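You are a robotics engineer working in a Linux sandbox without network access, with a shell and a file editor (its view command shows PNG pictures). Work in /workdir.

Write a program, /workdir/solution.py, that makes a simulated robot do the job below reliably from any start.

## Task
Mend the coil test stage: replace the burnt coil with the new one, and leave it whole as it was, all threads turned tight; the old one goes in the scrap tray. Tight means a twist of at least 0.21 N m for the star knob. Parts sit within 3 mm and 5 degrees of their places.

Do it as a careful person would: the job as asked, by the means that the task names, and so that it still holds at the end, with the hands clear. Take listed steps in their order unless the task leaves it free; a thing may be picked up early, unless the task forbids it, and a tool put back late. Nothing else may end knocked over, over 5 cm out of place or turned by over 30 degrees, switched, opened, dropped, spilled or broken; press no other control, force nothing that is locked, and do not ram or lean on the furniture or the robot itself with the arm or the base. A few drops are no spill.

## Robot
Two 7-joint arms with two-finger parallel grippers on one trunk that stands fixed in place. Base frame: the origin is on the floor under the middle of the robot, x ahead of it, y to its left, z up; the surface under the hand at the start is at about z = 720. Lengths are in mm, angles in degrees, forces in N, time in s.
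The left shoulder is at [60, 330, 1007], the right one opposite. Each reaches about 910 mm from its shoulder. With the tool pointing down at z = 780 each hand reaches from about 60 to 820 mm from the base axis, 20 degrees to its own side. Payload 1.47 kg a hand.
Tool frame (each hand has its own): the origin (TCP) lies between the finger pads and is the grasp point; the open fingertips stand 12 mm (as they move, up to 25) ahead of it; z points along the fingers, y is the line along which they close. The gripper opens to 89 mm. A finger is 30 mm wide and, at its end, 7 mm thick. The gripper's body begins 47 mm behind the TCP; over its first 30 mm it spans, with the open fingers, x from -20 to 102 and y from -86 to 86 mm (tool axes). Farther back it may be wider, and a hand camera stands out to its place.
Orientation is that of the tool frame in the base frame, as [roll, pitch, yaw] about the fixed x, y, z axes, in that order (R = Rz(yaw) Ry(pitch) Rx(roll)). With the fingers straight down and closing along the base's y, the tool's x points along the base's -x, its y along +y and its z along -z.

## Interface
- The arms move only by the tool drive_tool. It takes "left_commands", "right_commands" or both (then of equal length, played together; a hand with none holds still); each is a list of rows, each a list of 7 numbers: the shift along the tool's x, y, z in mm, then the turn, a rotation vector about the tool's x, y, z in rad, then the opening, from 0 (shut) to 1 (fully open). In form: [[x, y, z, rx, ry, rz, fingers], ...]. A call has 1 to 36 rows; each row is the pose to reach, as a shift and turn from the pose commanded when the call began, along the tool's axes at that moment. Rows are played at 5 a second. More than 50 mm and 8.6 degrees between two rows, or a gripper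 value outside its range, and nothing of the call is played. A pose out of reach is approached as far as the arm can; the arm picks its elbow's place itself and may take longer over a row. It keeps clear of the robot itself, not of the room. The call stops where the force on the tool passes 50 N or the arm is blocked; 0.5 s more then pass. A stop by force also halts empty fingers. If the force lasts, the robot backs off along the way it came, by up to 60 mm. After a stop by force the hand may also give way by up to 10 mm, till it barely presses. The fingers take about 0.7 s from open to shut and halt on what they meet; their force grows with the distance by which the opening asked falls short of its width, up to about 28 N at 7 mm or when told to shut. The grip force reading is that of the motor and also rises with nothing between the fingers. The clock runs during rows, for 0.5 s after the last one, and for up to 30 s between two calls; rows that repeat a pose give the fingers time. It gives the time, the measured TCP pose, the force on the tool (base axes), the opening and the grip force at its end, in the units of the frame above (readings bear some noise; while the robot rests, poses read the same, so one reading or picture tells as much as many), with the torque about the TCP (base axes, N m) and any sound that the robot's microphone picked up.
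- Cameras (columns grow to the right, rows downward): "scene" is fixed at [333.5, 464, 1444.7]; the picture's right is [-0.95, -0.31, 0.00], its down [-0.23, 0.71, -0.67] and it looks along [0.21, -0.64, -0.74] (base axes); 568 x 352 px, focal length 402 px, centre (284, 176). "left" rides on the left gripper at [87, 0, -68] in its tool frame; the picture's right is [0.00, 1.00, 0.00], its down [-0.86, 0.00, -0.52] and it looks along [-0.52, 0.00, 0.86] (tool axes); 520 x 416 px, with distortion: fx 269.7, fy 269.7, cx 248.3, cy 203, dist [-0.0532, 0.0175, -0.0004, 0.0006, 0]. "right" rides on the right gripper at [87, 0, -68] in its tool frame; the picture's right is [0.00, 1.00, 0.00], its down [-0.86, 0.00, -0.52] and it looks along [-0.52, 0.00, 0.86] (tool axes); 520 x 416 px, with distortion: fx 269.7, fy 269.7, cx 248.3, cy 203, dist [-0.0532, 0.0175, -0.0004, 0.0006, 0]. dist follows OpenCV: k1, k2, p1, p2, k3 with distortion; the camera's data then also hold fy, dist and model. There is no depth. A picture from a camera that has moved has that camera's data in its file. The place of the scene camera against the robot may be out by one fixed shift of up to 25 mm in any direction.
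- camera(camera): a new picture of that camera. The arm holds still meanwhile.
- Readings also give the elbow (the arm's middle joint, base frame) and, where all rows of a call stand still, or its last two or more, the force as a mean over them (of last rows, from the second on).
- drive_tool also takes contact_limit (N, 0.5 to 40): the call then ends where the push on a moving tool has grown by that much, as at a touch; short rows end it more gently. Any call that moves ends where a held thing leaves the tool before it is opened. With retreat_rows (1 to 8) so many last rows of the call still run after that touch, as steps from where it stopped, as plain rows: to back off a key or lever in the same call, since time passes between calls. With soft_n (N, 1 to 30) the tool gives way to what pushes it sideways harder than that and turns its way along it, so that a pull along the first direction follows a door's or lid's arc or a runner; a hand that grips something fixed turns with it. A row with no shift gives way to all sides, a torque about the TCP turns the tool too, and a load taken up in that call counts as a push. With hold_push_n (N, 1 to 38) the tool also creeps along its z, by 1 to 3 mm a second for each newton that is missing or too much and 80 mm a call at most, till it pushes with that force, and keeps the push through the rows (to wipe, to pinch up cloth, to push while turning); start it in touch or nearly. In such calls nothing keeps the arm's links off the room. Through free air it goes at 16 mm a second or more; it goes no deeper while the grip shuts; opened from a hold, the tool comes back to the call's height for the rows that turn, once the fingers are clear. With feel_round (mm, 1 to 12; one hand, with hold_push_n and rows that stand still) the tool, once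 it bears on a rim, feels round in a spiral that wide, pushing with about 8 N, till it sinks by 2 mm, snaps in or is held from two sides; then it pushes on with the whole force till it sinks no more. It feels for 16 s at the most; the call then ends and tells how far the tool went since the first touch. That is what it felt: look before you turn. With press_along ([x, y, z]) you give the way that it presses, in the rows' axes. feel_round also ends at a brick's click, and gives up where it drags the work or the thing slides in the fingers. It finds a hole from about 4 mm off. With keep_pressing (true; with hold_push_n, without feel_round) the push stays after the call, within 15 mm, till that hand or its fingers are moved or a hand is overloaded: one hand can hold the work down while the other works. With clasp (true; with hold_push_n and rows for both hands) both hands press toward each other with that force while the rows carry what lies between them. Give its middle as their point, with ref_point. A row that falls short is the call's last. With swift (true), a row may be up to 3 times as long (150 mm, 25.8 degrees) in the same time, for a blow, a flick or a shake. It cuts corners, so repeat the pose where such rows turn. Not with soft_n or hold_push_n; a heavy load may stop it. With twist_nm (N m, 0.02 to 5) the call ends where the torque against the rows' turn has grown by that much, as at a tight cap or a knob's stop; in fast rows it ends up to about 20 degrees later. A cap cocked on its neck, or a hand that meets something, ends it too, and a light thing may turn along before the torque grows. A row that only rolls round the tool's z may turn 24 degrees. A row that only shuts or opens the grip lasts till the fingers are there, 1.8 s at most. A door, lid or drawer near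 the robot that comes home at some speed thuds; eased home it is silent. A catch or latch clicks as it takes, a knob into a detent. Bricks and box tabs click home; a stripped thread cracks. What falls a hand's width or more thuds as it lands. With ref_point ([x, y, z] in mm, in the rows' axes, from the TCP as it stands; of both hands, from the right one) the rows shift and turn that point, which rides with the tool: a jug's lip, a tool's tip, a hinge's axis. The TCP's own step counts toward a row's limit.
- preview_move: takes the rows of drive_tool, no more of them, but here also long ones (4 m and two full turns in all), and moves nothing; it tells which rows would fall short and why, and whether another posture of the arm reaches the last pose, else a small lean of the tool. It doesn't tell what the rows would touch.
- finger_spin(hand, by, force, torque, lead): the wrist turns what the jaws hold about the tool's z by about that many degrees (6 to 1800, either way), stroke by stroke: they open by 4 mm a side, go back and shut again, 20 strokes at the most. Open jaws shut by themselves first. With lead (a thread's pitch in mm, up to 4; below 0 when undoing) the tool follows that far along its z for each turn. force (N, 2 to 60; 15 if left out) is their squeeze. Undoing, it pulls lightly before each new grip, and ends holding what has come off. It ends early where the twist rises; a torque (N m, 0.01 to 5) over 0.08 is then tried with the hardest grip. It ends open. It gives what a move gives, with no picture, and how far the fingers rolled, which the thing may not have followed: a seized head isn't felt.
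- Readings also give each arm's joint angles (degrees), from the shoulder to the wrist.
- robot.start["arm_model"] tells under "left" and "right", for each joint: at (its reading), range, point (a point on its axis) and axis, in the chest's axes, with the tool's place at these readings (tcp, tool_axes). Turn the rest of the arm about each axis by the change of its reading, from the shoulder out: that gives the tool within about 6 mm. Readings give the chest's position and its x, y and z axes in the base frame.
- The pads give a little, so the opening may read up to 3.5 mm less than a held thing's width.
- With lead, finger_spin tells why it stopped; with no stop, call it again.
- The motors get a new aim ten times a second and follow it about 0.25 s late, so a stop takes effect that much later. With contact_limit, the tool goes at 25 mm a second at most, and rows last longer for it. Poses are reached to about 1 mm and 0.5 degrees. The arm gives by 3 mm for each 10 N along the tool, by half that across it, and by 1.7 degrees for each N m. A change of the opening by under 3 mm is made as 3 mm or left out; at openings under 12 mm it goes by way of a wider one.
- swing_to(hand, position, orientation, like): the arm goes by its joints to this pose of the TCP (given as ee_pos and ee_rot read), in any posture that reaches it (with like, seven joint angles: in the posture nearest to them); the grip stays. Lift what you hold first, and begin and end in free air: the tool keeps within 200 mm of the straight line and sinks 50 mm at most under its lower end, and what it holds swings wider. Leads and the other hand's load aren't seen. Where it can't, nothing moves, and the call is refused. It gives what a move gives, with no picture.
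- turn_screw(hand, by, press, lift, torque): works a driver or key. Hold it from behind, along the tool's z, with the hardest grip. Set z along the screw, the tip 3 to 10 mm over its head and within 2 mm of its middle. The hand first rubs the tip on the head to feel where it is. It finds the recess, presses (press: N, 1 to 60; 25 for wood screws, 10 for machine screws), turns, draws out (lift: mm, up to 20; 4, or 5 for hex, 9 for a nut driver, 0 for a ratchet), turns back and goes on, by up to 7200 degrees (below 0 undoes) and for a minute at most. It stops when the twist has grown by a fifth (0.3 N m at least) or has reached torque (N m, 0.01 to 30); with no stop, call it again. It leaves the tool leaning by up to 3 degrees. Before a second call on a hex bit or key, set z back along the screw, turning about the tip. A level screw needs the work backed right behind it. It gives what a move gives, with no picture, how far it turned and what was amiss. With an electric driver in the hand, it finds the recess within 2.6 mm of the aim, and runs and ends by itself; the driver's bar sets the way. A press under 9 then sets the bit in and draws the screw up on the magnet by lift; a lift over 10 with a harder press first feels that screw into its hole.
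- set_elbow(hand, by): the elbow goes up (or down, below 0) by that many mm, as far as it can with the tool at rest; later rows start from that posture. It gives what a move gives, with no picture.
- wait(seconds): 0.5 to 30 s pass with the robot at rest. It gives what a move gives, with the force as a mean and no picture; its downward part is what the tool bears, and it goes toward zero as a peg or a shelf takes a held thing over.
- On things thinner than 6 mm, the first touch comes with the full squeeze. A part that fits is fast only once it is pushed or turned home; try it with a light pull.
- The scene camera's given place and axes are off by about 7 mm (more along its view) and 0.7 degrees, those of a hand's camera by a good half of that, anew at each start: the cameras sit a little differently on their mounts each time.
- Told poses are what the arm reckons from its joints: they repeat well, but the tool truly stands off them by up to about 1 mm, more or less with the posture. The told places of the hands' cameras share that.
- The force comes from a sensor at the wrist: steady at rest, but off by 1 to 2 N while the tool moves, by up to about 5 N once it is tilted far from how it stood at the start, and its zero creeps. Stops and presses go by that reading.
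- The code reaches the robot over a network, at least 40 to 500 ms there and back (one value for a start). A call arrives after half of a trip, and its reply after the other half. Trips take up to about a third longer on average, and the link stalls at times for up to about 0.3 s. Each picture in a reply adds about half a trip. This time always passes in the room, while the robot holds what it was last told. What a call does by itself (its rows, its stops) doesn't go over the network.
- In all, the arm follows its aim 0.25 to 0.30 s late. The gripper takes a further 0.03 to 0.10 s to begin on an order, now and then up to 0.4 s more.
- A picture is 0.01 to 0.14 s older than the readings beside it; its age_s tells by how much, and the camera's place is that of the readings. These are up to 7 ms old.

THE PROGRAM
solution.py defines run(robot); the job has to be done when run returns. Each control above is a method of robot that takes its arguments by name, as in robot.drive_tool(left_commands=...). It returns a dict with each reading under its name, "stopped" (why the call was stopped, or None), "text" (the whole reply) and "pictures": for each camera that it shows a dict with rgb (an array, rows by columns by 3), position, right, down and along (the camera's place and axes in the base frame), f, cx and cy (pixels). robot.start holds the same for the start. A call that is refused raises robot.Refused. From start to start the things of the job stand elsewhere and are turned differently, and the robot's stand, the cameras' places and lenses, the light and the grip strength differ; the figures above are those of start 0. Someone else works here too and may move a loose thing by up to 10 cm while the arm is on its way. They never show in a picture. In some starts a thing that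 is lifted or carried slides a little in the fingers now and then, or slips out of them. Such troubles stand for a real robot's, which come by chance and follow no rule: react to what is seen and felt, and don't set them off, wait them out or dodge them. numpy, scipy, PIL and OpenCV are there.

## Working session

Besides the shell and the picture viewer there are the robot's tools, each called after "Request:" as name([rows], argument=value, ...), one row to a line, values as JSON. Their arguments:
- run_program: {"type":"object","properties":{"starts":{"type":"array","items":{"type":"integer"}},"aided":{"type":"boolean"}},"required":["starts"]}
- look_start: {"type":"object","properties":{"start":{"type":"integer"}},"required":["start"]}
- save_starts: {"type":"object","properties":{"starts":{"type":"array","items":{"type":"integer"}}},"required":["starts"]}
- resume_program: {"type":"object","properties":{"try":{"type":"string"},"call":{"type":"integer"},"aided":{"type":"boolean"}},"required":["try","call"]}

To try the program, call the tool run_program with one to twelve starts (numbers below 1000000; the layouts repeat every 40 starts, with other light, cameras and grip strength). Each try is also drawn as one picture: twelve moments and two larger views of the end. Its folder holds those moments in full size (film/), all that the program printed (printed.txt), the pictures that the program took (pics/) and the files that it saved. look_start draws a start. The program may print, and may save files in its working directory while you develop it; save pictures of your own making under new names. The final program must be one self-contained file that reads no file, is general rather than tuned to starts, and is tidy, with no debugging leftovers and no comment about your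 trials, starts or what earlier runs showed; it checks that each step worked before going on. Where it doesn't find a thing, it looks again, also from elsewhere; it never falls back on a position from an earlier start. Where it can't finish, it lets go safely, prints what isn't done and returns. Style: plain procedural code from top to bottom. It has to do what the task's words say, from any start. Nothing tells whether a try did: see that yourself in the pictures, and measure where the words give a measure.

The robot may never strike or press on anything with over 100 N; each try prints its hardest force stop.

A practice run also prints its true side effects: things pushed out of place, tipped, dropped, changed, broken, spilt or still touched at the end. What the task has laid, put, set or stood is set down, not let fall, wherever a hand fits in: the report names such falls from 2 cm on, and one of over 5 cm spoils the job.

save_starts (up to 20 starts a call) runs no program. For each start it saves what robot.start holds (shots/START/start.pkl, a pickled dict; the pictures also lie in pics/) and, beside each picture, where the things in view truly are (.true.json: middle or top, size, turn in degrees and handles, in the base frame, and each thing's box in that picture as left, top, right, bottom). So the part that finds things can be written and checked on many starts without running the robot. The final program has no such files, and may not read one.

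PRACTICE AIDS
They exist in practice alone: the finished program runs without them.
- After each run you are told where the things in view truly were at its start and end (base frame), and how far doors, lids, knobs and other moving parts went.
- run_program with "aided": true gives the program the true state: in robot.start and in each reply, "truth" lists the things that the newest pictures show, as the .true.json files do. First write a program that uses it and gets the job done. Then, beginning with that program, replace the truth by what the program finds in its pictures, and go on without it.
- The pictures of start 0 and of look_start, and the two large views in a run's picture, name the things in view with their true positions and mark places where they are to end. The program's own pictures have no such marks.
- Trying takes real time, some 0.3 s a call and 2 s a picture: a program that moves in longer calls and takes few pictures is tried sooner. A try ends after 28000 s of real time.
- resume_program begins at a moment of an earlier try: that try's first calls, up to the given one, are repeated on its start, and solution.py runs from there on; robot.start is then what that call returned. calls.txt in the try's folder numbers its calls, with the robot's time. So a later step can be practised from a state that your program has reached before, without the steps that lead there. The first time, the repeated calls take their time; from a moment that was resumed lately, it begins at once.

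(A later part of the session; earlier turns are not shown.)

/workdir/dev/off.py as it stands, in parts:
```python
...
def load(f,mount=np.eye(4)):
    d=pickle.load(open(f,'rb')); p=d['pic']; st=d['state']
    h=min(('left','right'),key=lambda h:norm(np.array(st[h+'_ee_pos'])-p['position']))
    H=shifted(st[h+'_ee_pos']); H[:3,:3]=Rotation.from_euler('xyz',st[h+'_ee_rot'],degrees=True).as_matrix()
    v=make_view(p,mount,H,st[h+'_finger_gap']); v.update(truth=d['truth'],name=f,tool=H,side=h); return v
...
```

Request:
run_program(starts=[504,505,506,507,508,509,510,511,512,513,514,515], aided=false)

```text
start 504: the program ran to its end; ended at 845 s after 467 calls; force stops 0; side effects: none; picture: runs/034_start504/film.png
truly, at the start (base frame, mm): new coil middle [655.0, -216.0, 745.0], turned 179.0 degrees; coil clamp middle [615.0, 0.0, 799.0], turned -90.0 degrees; star knob middle [562.0, 0.0, 803.0], turned -90.0 degrees; star knob middle [668.0, 0.0, 803.0], turned -90.0 degrees; burnt coil middle [615.0, 0.0, 761.0], turned -90.0 degrees; scrap top [604.0, 225.0, 724.0], turned -97.0 degrees; scrap tray middle [604.0, 225.0, 735.0], turned -97.0 degrees; terminal block middle [545.0, -415.0, 741.0], turned -90.0 degrees; blue relay middle [615.0, -415.0, 744.0], turned -90.0 degrees; blue relay middle [545.0, -475.0, 744.0], turned 0.0 degrees; left parts holder middle [580.0, -445.0, 728.0], turned -90.0 degrees
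truly, at the end (base frame, mm): new coil middle [615.0, 1.0, 761.0], turned 90.0 degrees; coil clamp middle [615.0, 0.0, 799.0], turned -90.0 degrees; star knob middle [562.0, 0.0, 803.0], turned -5.0 degrees; star knob middle [668.0, 0.0, 803.0], turned -49.0 degrees; burnt coil middle [605.0, 225.0, 749.0], turned -90.0 degrees; scrap top [604.0, 225.0, 724.0], turned -97.0 degrees; scrap tray middle [604.0, 225.0, 735.0], turned -97.0 degrees; terminal block middle [545.0, -415.0, 741.0], turned -90.0 degrees; blue relay middle [615.0, -415.0, 744.0], turned -90.0 degrees; blue relay middle [545.0, -475.0, 744.0], turned 0.0 degrees; left parts holder middle [580.0, -445.0, 728.0], turned -90.0 degrees; yellow fuse middle [615.0, -475.0, 741.0], turned 0.0 degrees; leaflet middle [825.0, 57.0, 853.0], turned -91.0 degrees
The far knob is tight at 0.35 N m.
The near knob is tight at 0.34 N m.
The stage is mended.

start 505: the program ran to its end; ended at 1173 s after 585 calls; force stops 0; side effects: none; picture: runs/034_start505/film.png
truly, at the start (base frame, mm): new coil middle [454.0, -100.0, 745.0], turned 60.0 degrees; coil clamp middle [665.0, -50.0, 799.0], turned -90.0 degrees; star knob middle [612.0, -50.0, 803.0], turned -90.0 degrees; star knob middle [718.0, -50.0, 803.0], turned -90.0 degrees; burnt coil middle [665.0, -50.0, 761.0], turned -90.0 degrees; scrap top [594.0, 169.0, 724.0], turned -68.0 degrees; terminal block middle [595.0, -465.0, 741.0], turned -90.0 degrees; blue relay middle [665.0, -465.0, 744.0], turned -90.0 degrees; blue relay middle [595.0, -525.0, 744.0], turned 0.0 degrees; left parts holder middle [630.0, -495.0, 728.0], turned -90.0 degrees; yellow fuse middle [665.0, -525.0, 741.0], turned 0.0 degrees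; scrap tray middle [594.0, 169.0, 735.0], turned -68.0 degrees; red magnet middle [515.0, 500.0, 730.0], turned -90.0 degrees
truly, at the end (base frame, mm): new coil middle [665.0, -50.0, 761.0], turned 89.0 degrees; coil clamp middle [666.0, -50.0, 799.0], turned -90.0 degrees; star knob middle [612.0, -50.0, 803.0], turned -12.0 degrees; star knob middle [718.0, -50.0, 803.0], turned -104.0 degrees; burnt coil middle [594.0, 170.0, 749.0], turned -90.0 degrees; scrap top [594.0, 169.0, 724.0], turned -68.0 degrees; scrap tray middle [594.0, 169.0, 735.0], turned -68.0 degrees; terminal block middle [595.0, -465.0, 741.0], turned -90.0 degrees; blue relay middle [665.0, -465.0, 744.0], turned -90.0 degrees; blue relay middle [595.0, -525.0, 744.0], turned 0.0 degrees; left parts holder middle [630.0, -495.0, 728.0], turned -90.0 degrees; yellow fuse middle [665.0, -525.0, 741.0], turned 0.0 degrees
Trouble: the fingers missed the far knob.
The far knob is tight at 0.34 N m.
The near knob is tight at 0.36 N m.
The stage is mended.

start 506: the program ran to its end; ended at 805 s after 474 calls; force stops 0; side effects: none; picture: runs/034_start506/film.png
truly, at the start (base frame, mm): new coil middle [510.0, -261.0, 745.0], turned 101.0 degrees; coil clamp middle [615.0, 0.0, 799.0], turned -90.0 degrees; star knob middle [562.0, 0.0, 803.0], turned -90.0 degrees; star knob middle [668.0, 0.0, 803.0], turned -90.0 degrees; burnt coil middle [615.0, 0.0, 761.0], turned -90.0 degrees; scrap top [486.0, 226.0, 724.0], turned -64.0 degrees; scrap tray middle [486.0, 226.0, 735.0], turned -64.0 degrees; terminal block middle [545.0, -415.0, 741.0], turned -90.0 degrees; blue relay middle [615.0, -415.0, 744.0], turned -90.0 degrees; blue relay middle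 [545.0, -475.0, 744.0], turned 0.0 degrees; left parts holder middle [580.0, -445.0, 728.0], turned -90.0 degrees
truly, at the end (base frame, mm): new coil middle [614.0, 1.0, 761.0], turned 90.0 degrees; coil clamp middle [616.0, 1.0, 799.0], turned -90.0 degrees; star knob middle [562.0, 0.0, 803.0], turned -7.0 degrees; star knob middle [668.0, 0.0, 803.0], turned -10.0 degrees; burnt coil middle [486.0, 228.0, 749.0], turned -90.0 degrees; scrap top [486.0, 226.0, 724.0], turned -64.0 degrees; scrap tray middle [486.0, 226.0, 735.0], turned -64.0 degrees; terminal block middle [545.0, -415.0, 741.0], turned -90.0 degrees; blue relay middle [615.0, -415.0, 744.0], turned -90.0 degrees; blue relay middle [545.0, -475.0, 744.0], turned 0.0 degrees; left parts holder middle [580.0, -445.0, 728.0], turned -90.0 degrees; yellow fuse middle [615.0, -475.0, 741.0], turned 0.0 degrees; red magnet middle [465.0, 550.0, 730.0], turned -90.0 degrees
The far knob is tight at 0.36 N m.
The near knob is tight at 0.35 N m.
The stage is mended.

start 507: the program ran to its end; ended at 927 s after 471 calls; force stops 0; side effects: none; picture: runs/034_start507/film.png
truly, at the start (base frame, mm): new coil middle [462.0, -299.0, 745.0], turned -156.0 degrees; coil clamp middle [665.0, -100.0, 799.0], turned -90.0 degrees; star knob middle [612.0, -100.0, 803.0], turned -90.0 degrees; star knob middle [718.0, -100.0, 803.0], turned -90.0 degrees; burnt coil middle [665.0, -100.0, 761.0], turned -90.0 degrees; scrap top [511.0, 75.0, 724.0], turned -56.0 degrees; terminal block middle [595.0, -515.0, 741.0], turned -90.0 degrees; blue relay middle [665.0, -515.0, 744.0], turned -90.0 degrees; blue relay middle [595.0, -575.0, 744.0], turned 0.0 degrees; left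 parts holder middle [630.0, -545.0, 728.0], turned -90.0 degrees; scrap tray middle [511.0, 75.0, 735.0], turned -56.0 degrees; yellow fuse middle [665.0, -575.0, 741.0], turned 0.0 degrees
truly, at the end (base frame, mm): new coil middle [665.0, -100.0, 761.0], turned -90.0 degrees; coil clamp middle [665.0, -100.0, 799.0], turned -90.0 degrees; star knob middle [612.0, -100.0, 803.0], turned 17.0 degrees; star knob middle [718.0, -100.0, 803.0], turned -10.0 degrees; burnt coil middle [513.0, 75.0, 749.0], turned -90.0 degrees; scrap top [511.0, 75.0, 724.0], turned -56.0 degrees; scrap tray middle [511.0, 75.0, 735.0], turned -56.0 degrees; terminal block middle [595.0, -515.0, 741.0], turned -90.0 degrees; blue relay middle [665.0, -515.0, 744.0], turned -90.0 degrees
The far knob is tight at 0.38 N m.
The near knob is tight at 0.35 N m.
The stage is mended.

start 508: the program ran to its end; ended at 783 s after 456 calls; force stops 0; side effects: none; picture: runs/034_start508/film.png
truly, at the start (base frame, mm): new coil middle [455.0, 7.0, 745.0], turned 32.0 degrees; coil clamp middle [615.0, 50.0, 799.0], turned -90.0 degrees; star knob middle [562.0, 50.0, 803.0], turned -90.0 degrees; star knob middle [668.0, 50.0, 803.0], turned -90.0 degrees; burnt coil middle [615.0, 50.0, 761.0], turned -90.0 degrees; scrap top [489.0, 273.0, 724.0], turned -125.0 degrees; terminal block middle [545.0, -365.0, 741.0], turned -90.0 degrees; scrap tray middle [489.0, 273.0, 735.0], turned -125.0 degrees; blue relay middle [615.0, -365.0, 744.0], turned -90.0 degrees; blue relay middle [545.0, -425.0, 744.0], turned 0.0 degrees; left parts holder middle [580.0, -395.0, 728.0], turned -90.0 degrees; yellow fuse middle [615.0, -425.0, 741.0], turned 0.0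 degrees
truly, at the end (base frame, mm): new coil middle [615.0, 50.0, 761.0], turned 90.0 degrees; coil clamp middle [615.0, 49.0, 799.0], turned -90.0 degrees; star knob middle [562.0, 50.0, 803.0], turned 77.0 degrees; star knob middle [668.0, 50.0, 803.0], turned 82.0 degrees; burnt coil middle [487.0, 277.0, 749.0], turned -90.0 degrees; scrap top [489.0, 273.0, 724.0], turned -125.0 degrees; scrap tray middle [489.0, 273.0, 735.0], turned -125.0 degrees; terminal block middle [545.0, -365.0, 741.0], turned -90.0 degrees; blue relay middle [615.0, -365.0, 744.0], turned -90.0 degrees; blue relay middle [545.0, -425.0, 744.0], turned 0.0 degrees; left parts holder middle [580.0, -395.0, 728.0], turned -90.0 degrees; yellow fuse middle [615.0, -425.0, 741.0], turned 0.0 degrees; leaflet middle [824.0, 63.0, 853.0], turned -84.0 degrees
The far knob is tight at 0.34 N m.
The near knob is tight at 0.34 N m.
The stage is mended.

start 509: the program ran to its end; ended at 1006 s after 563 calls; force stops 0; side effects: none; picture: runs/034_start509/film.png
truly, at the start (base frame, mm): new coil middle [436.0, -185.0, 745.0], turned -74.0 degrees; coil clamp middle [665.0, -50.0, 799.0], turned -90.0 degrees; star knob middle [612.0, -50.0, 803.0], turned -90.0 degrees; star knob middle [718.0, -50.0, 803.0], turned -90.0 degrees; burnt coil middle [665.0, -50.0, 761.0], turned -90.0 degrees; scrap top [586.0, 191.0, 724.0], turned -90.0 degrees; scrap tray middle [586.0, 191.0, 735.0], turned -90.0 degrees; terminal block middle [595.0, -465.0, 741.0], turned -90.0 degrees
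truly, at the end (base frame, mm): new coil middle [665.0, -50.0, 761.0], turned -90.0 degrees; coil clamp middle [666.0, -49.0, 799.0], turned -90.0 degrees; star knob middle [612.0, -50.0, 803.0], turned 22.0 degrees; star knob middle [718.0, -50.0, 803.0], turned -104.0 degrees; burnt coil middle [587.0, 193.0, 749.0], turned -90.0 degrees; scrap top [586.0, 191.0, 724.0], turned -90.0 degrees; scrap tray middle [586.0, 191.0, 735.0], turned -90.0 degrees; terminal block middle [595.0, -465.0, 741.0], turned -90.0 degrees; blue relay middle [665.0, -465.0, 744.0], turned -90.0 degrees; blue relay middle [595.0, -525.0, 744.0], turned 0.0 degrees; left parts holder middle [630.0, -495.0, 728.0], turned -90.0 degrees; thumb nut middle [645.0, 505.0, 727.0], turned -90.0 degrees; yellow fuse middle [665.0, -525.0, 741.0], turned 0.0 degrees
The far knob is tight at 0.33 N m.
The near knob is tight at 0.35 N m.
The stage is mended.

start 510: the program ran to its end; ended at 884 s after 475 calls; force stops 0; side effects: none; picture: runs/034_start510/film.png
truly, at the start (base frame, mm): new coil middle [658.0, -224.0, 745.0], turned 135.0 degrees; coil clamp middle [615.0, -50.0, 799.0], turned -90.0 degrees; star knob middle [562.0, -50.0, 803.0], turned -90.0 degrees; star knob middle [668.0, -50.0, 803.0], turned -90.0 degrees; burnt coil middle [615.0, -50.0, 761.0], turned -90.0 degrees; scrap top [632.0, 212.0, 724.0], turned -91.0 degrees; scrap tray middle [632.0, 212.0, 735.0], turned -91.0 degrees; red magnet middle [465.0, 500.0, 730.0], turned -90.0 degrees
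truly, at the end (base frame, mm): new coil middle [616.0, -50.0, 761.0], turned 90.0 degrees; coil clamp middle [616.0, -49.0, 799.0], turned -90.0 degrees; star knob middle [562.0, -50.0, 803.0], turned -11.0 degrees; star knob middle [668.0, -50.0, 803.0], turned -22.0 degrees; burnt coil middle [632.0, 213.0, 749.0], turned -90.0 degrees; scrap top [632.0, 212.0, 724.0], turned -91.0 degrees; scrap tray middle [632.0, 212.0, 735.0], turned -91.0 degrees; terminal block middle [545.0, -465.0, 741.0], turned -90.0 degrees; blue relay middle [615.0, -465.0, 744.0], turned -90.0 degrees; red magnet middle [465.0, 500.0, 730.0], turned -90.0 degrees; blue relay middle [545.0, -525.0, 744.0], turned 0.0 degrees; left parts holder middle [580.0, -495.0, 728.0], turned -90.0 degrees; yellow fuse middle [615.0, -525.0, 741.0], turned 0.0 degrees; leaflet middle [838.0, -113.0, 853.0], turned -92.0 degrees
The far knob is tight at 0.47 N m.
The near knob is tight at 0.34 N m.
The stage is mended.

start 511: the program ran to its end; ended at 993 s after 544 calls; force stops 0; side effects: none; picture: runs/034_start511/film.png
truly, at the start (base frame, mm): new coil middle [795.0, -237.0, 745.0], turned -60.0 degrees; coil clamp middle [665.0, 100.0, 799.0], turned -90.0 degrees; star knob middle [612.0, 100.0, 803.0], turned -90.0 degrees; star knob middle [718.0, 100.0, 803.0], turned -90.0 degrees; burnt coil middle [665.0, 100.0, 761.0], turned -90.0 degrees; scrap top [661.0, 341.0, 724.0], turned -106.0 degrees; terminal block middle [595.0, -315.0, 741.0], turned -90.0 degrees; blue relay middle [665.0, -315.0, 744.0], turned -90.0 degrees; blue relay middle [595.0, -375.0, 744.0], turned 0.0 degrees; left parts holder middle [630.0, -345.0, 728.0], turned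 -90.0 degrees; scrap tray middle [661.0, 341.0, 735.0], turned -106.0 degrees; yellow fuse middle [665.0, -375.0, 741.0], turned 0.0 degrees
truly, at the end (base frame, mm): new coil middle [925.0, -159.0, 747.0], turned -67.0 degrees; coil clamp middle [486.0, 99.0, 733.0], turned -90.0 degrees; star knob middle [525.0, 11.0, 729.0], turned -159.0 degrees; star knob middle [530.0, 189.0, 729.0], turned -144.0 degrees; burnt coil middle [662.0, 339.0, 749.0], turned -90.0 degrees; scrap top [661.0, 341.0, 724.0], turned -106.0 degrees; terminal block middle [595.0, -315.0, 741.0], turned -90.0 degrees; blue relay middle [595.0, -375.0, 744.0], turned 0.0 degrees; blue relay middle [665.0, -315.0, 744.0], turned -90.0 degrees; left parts holder middle [630.0, -345.0, 728.0], turned -90.0 degrees; scrap tray middle [661.0, 341.0, 735.0], turned -106.0 degrees; yellow fuse middle [665.0, -375.0, 741.0], turned 0.0 degrees
Trouble: the new coil slipped out of the fingers.
Trouble: the new coil is nowhere to be seen.
Trouble: the new coil is nowhere to be seen.
Trouble: the new coil is nowhere to be seen.
Trouble: the new coil is nowhere to be seen.
Trouble: the new coil is nowhere to be seen.
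Trouble: the new coil is nowhere to be seen.
Trouble: the new coil is nowhere to be seen.
Not done: seat the new coil; put the clamp back; screw the far knob tight; screw the near knob tight.

start 512: the program ran to its end; ended at 781 s after 465 calls; force stops 0; side effects: none; picture: runs/034_start512/film.png
truly, at the start (base frame, mm): new coil middle [484.0, -83.0, 745.0], turned 151.0 degrees; coil clamp middle [615.0, 50.0, 799.0], turned -90.0 degrees; star knob middle [562.0, 50.0, 803.0], turned -90.0 degrees; star knob middle [668.0, 50.0, 803.0], turned -90.0 degrees; burnt coil middle [615.0, 50.0, 761.0], turned -90.0 degrees; scrap top [505.0, 293.0, 724.0], turned -72.0 degrees; scrap tray middle [505.0, 293.0, 735.0], turned -72.0 degrees; terminal block middle [545.0, -365.0, 741.0], turned -90.0 degrees; blue relay middle [615.0, -365.0, 744.0], turned -90.0 degrees; blue relay middle [545.0, -425.0, 744.0], turned 0.0 degrees; left parts holder middle [580.0, -395.0, 728.0], turned -90.0 degrees; yellow fuse middle [615.0, -425.0, 741.0], turned 0.0 degrees
truly, at the end (base frame, mm): new coil middle [616.0, 50.0, 761.0], turned -90.0 degrees; coil clamp middle [616.0, 51.0, 799.0], turned -90.0 degrees; star knob middle [562.0, 50.0, 803.0], turned 72.0 degrees; star knob middle [668.0, 50.0, 803.0], turned 78.0 degrees; burnt coil middle [504.0, 294.0, 749.0], turned -90.0 degrees; scrap top [505.0, 293.0, 724.0], turned -72.0 degrees; scrap tray middle [505.0, 293.0, 735.0], turned -72.0 degrees; terminal block middle [545.0, -365.0, 741.0], turned -90.0 degrees; blue relay middle [615.0, -365.0, 744.0], turned -90.0 degrees; blue relay middle [545.0, -425.0, 744.0], turned 0.0 degrees; left parts holder middle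 [580.0, -395.0, 728.0], turned -90.0 degrees; yellow fuse middle [615.0, -425.0, 741.0], turned 0.0 degrees; leaflet middle [817.0, 111.0, 853.0], turned -90.0 degrees
The far knob is tight at 0.35 N m.
The near knob is tight at 0.38 N m.
The stage is mended.

start 513: the program ran to its end; ended at 1363 s after 790 calls; force stops 0; side effects: none; picture: runs/034_start513/film.png
truly, at the start (base frame, mm): new coil middle [678.0, -228.0, 745.0], turned 14.0 degrees; coil clamp middle [665.0, 0.0, 799.0], turned -90.0 degrees; star knob middle [612.0, 0.0, 803.0], turned -90.0 degrees; star knob middle [718.0, 0.0, 803.0], turned -90.0 degrees; burnt coil middle [665.0, 0.0, 761.0], turned -90.0 degrees; scrap top [583.0, 268.0, 724.0], turned -85.0 degrees; scrap tray middle [583.0, 268.0, 735.0], turned -85.0 degrees; terminal block middle [595.0, -415.0, 741.0], turned -90.0 degrees; blue relay middle [665.0, -415.0, 744.0], turned -90.0 degrees; blue relay middle [595.0, -475.0, 744.0], turned 0.0 degrees; left parts holder middle [630.0, -445.0, 728.0], turned -90.0 degrees
truly, at the end (base frame, mm): new coil middle [665.0, 0.0, 761.0], turned -90.0 degrees; coil clamp middle [665.0, 1.0, 799.0], turned -90.0 degrees; star knob middle [612.0, 0.0, 803.0], turned -10.0 degrees; star knob middle [718.0, 0.0, 803.0], turned -156.0 degrees; burnt coil middle [584.0, 266.0, 749.0], turned 90.0 degrees; scrap top [583.0, 268.0, 724.0], turned -85.0 degrees; scrap tray middle [583.0, 268.0, 735.0], turned -85.0 degrees; terminal block middle [595.0, -415.0, 741.0], turned -90.0 degrees; blue relay middle [665.0, -415.0, 744.0], turned -90.0 degrees; blue relay middle [595.0, -475.0, 744.0], turned 0.0 degrees; left parts holder middle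 [630.0, -445.0, 728.0], turned -90.0 degrees; yellow fuse middle [665.0, -475.0, 741.0], turned 0.0 degrees
Trouble: the burnt coil slipped out of the fingers.
Trouble: the new coil slipped out of the fingers.
The far knob is tight at 0.41 N m.
The near knob is tight at 0.36 N m.
The stage is mended.

start 514: the program ran to its end; ended at 1109 s after 588 calls; force stops 0; side effects: none; picture: runs/034_start514/film.png
truly, at the start (base frame, mm): new coil middle [659.0, -155.0, 745.0], turned 159.0 degrees; coil clamp middle [665.0, 50.0, 799.0], turned -90.0 degrees; star knob middle [612.0, 50.0, 803.0], turned -90.0 degrees; star knob middle [718.0, 50.0, 803.0], turned -90.0 degrees; burnt coil middle [665.0, 50.0, 761.0], turned -90.0 degrees; scrap top [569.0, 289.0, 724.0], turned -117.0 degrees; scrap tray middle [569.0, 289.0, 735.0], turned -117.0 degrees; terminal block middle [595.0, -365.0, 741.0], turned -90.0 degrees; blue relay middle [665.0, -365.0, 744.0], turned -90.0 degrees
truly, at the end (base frame, mm): new coil middle [664.0, 50.0, 761.0], turned 90.0 degrees; coil clamp middle [666.0, 50.0, 799.0], turned -90.0 degrees; star knob middle [612.0, 50.0, 803.0], turned 79.0 degrees; star knob middle [718.0, 50.0, 803.0], turned -44.0 degrees; burnt coil middle [568.0, 288.0, 749.0], turned -90.0 degrees; scrap top [569.0, 289.0, 724.0], turned -117.0 degrees; scrap tray middle [569.0, 289.0, 735.0], turned -117.0 degrees; terminal block middle [595.0, -365.0, 741.0], turned -90.0 degrees; blue relay middle [595.0, -425.0, 744.0], turned 0.0 degrees; blue relay middle [665.0, -365.0, 744.0], turned -90.0 degrees; left parts holder middle [630.0, -395.0, 728.0], turned -90.0 degrees; yellow fuse middle [665.0, -425.0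, 741.0], turned 0.0 degrees
The far knob is tight at 0.34 N m.
The near knob is tight at 0.37 N m.
The stage is mended.

start 515: the program ran to its end; ended at 1098 s after 567 calls; force stops 0; side effects: none; picture: runs/034_start515/film.png
truly, at the start (base frame, mm): new coil middle [605.0, -279.0, 745.0], turned 142.0 degrees; coil clamp middle [665.0, 50.0, 799.0], turned -90.0 degrees; star knob middle [612.0, 50.0, 803.0], turned -90.0 degrees; star knob middle [718.0, 50.0, 803.0], turned -90.0 degrees; burnt coil middle [665.0, 50.0, 761.0], turned -90.0 degrees; scrap top [697.0, 275.0, 724.0], turned -96.0 degrees; terminal block middle [595.0, -365.0, 741.0], turned -90.0 degrees; blue relay middle [595.0, -425.0, 744.0], turned 0.0 degrees; blue relay middle [665.0, -365.0, 744.0], turned -90.0 degrees; left parts holder middle [630.0, -395.0, 728.0], turned -90.0 degrees; yellow fuse middle [665.0, -425.0, 741.0], turned 0.0 degrees
truly, at the end (base frame, mm): new coil middle [666.0, 51.0, 761.0], turned 90.0 degrees; coil clamp middle [665.0, 50.0, 799.0], turned -90.0 degrees; star knob middle [612.0, 50.0, 803.0], turned 77.0 degrees; star knob middle [718.0, 50.0, 803.0], turned -47.0 degrees; burnt coil middle [696.0, 274.0, 749.0], turned -90.0 degrees; scrap top [697.0, 275.0, 724.0], turned -96.0 degrees; terminal block middle [595.0, -365.0, 741.0], turned -90.0 degrees; blue relay middle [595.0, -425.0, 744.0], turned 0.0 degrees; blue relay middle [665.0, -365.0, 744.0], turned -90.0 degrees; scrap tray middle [697.0, 275.0, 735.0], turned -96.0 degrees; left parts holder middle [630.0, -395.0, 728.0], turned -90.0 degrees; yellow fuse middle [665.0, -425.0, 741.0], turned 0.0 degrees
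The far knob is tight at 0.39 N m.
The near knob is tight at 0.34 N m.
The stage is mended.
```

```bash
cd /workdir && ls runs/034_start511/pics | grep png | tr '\n' ' '; echo; grep -n -v "drive_tool$\|wait$\|camera$" runs/034_start511/calls.txt | head; python3 - <<'E'
import glob,os,json
from PIL import Image, ImageDraw
fs=[f for f in sorted(glob.glob('runs/034_start511/pics/*.png')) if int(os.path.basename(f)[:3])>255][:9]
M=Image.new('RGB',(3*520,3*416))
for i,f in enumerate(fs):
    im=Image.open(f).convert('RGB'); ImageDraw.Draw(im).text((5,5),f[9:]+str(json.load(open(f[:-4]+'.json'))['position']),fill=(255,255,0)); M.paste(im,((i%3)*520,(i//3)*416))
M.save('/tmp/m.png')
E
```

```text
000_left.png 000_right.png 000_scene.png 004_right.png 007_left.png 012_right.png 016_right.png 019_right.png 023_right.png 030_left.png 034_left.png 037_left.png 041_left.png 045_left.png 050_left.png 137_left.png 142_left.png 222_left.png 227_left.png 244_left.png 250_left.png 261_left.png 268_left.png 276_right.png 289_right.png 292_right.png 295_right.png 298_right.png 301_right.png 305_right.png 308_right.png 311_right.png 316_left.png 320_left.png 323_left.png 326_left.png 329_left.png 333_right.png 337_right.png 340_right.png 343_right.png 346_right.png 349_right.png 353_right.png 356_right.png 360_left.png 363_left.png 366_left.png 369_left.png 373_left.png 378_right.png 381_right.png 384_right.png 388_right.png 391_right.png 394_right.png 397_right.png 400_right.png 405_left.png 409_left.png 412_left.png 415_left.png 418_left.png 422_right.png 425_right.png 429_right.png 432_right.png 435_right.png 438_right.png 441_right.png 444_right.png 448_left.png 452_left.png 455_left.png 458_left.png 461_left.png 466_right.png 469_right.png 473_right.png 476_right.png 479_right.png 482_right.png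 485_right.png 488_right.png 493_left.png 496_left.png 500_left.png 503_left.png 506_left.png 510_right.png 513_right.png 516_right.png 519_right.png 523_right.png 526_right.png 529_right.png 532_right.png 536_left.png 539_left.png 542_left.png 545_left.png 548_left.png 554_right.png 557_right.png 560_right.png 563_right.png 566_right.png 569_right.png 572_right.png 575_right.png 581_left.png 584_left.png 587_left.png 590_left.png 593_left.png 
1:1 1.9 s swing_to
2:2 3.8 s swing_to
21:21 58.5 s swing_to
331:331 595.7 s swing_to
357:357 645.6 s swing_to
415:415 751.5 s swing_to
441:441 798.5 s swing_to
499:499 910.0 s swing_to
525:525 956.7 s swing_to
543:543 989.0 s swing_to
```

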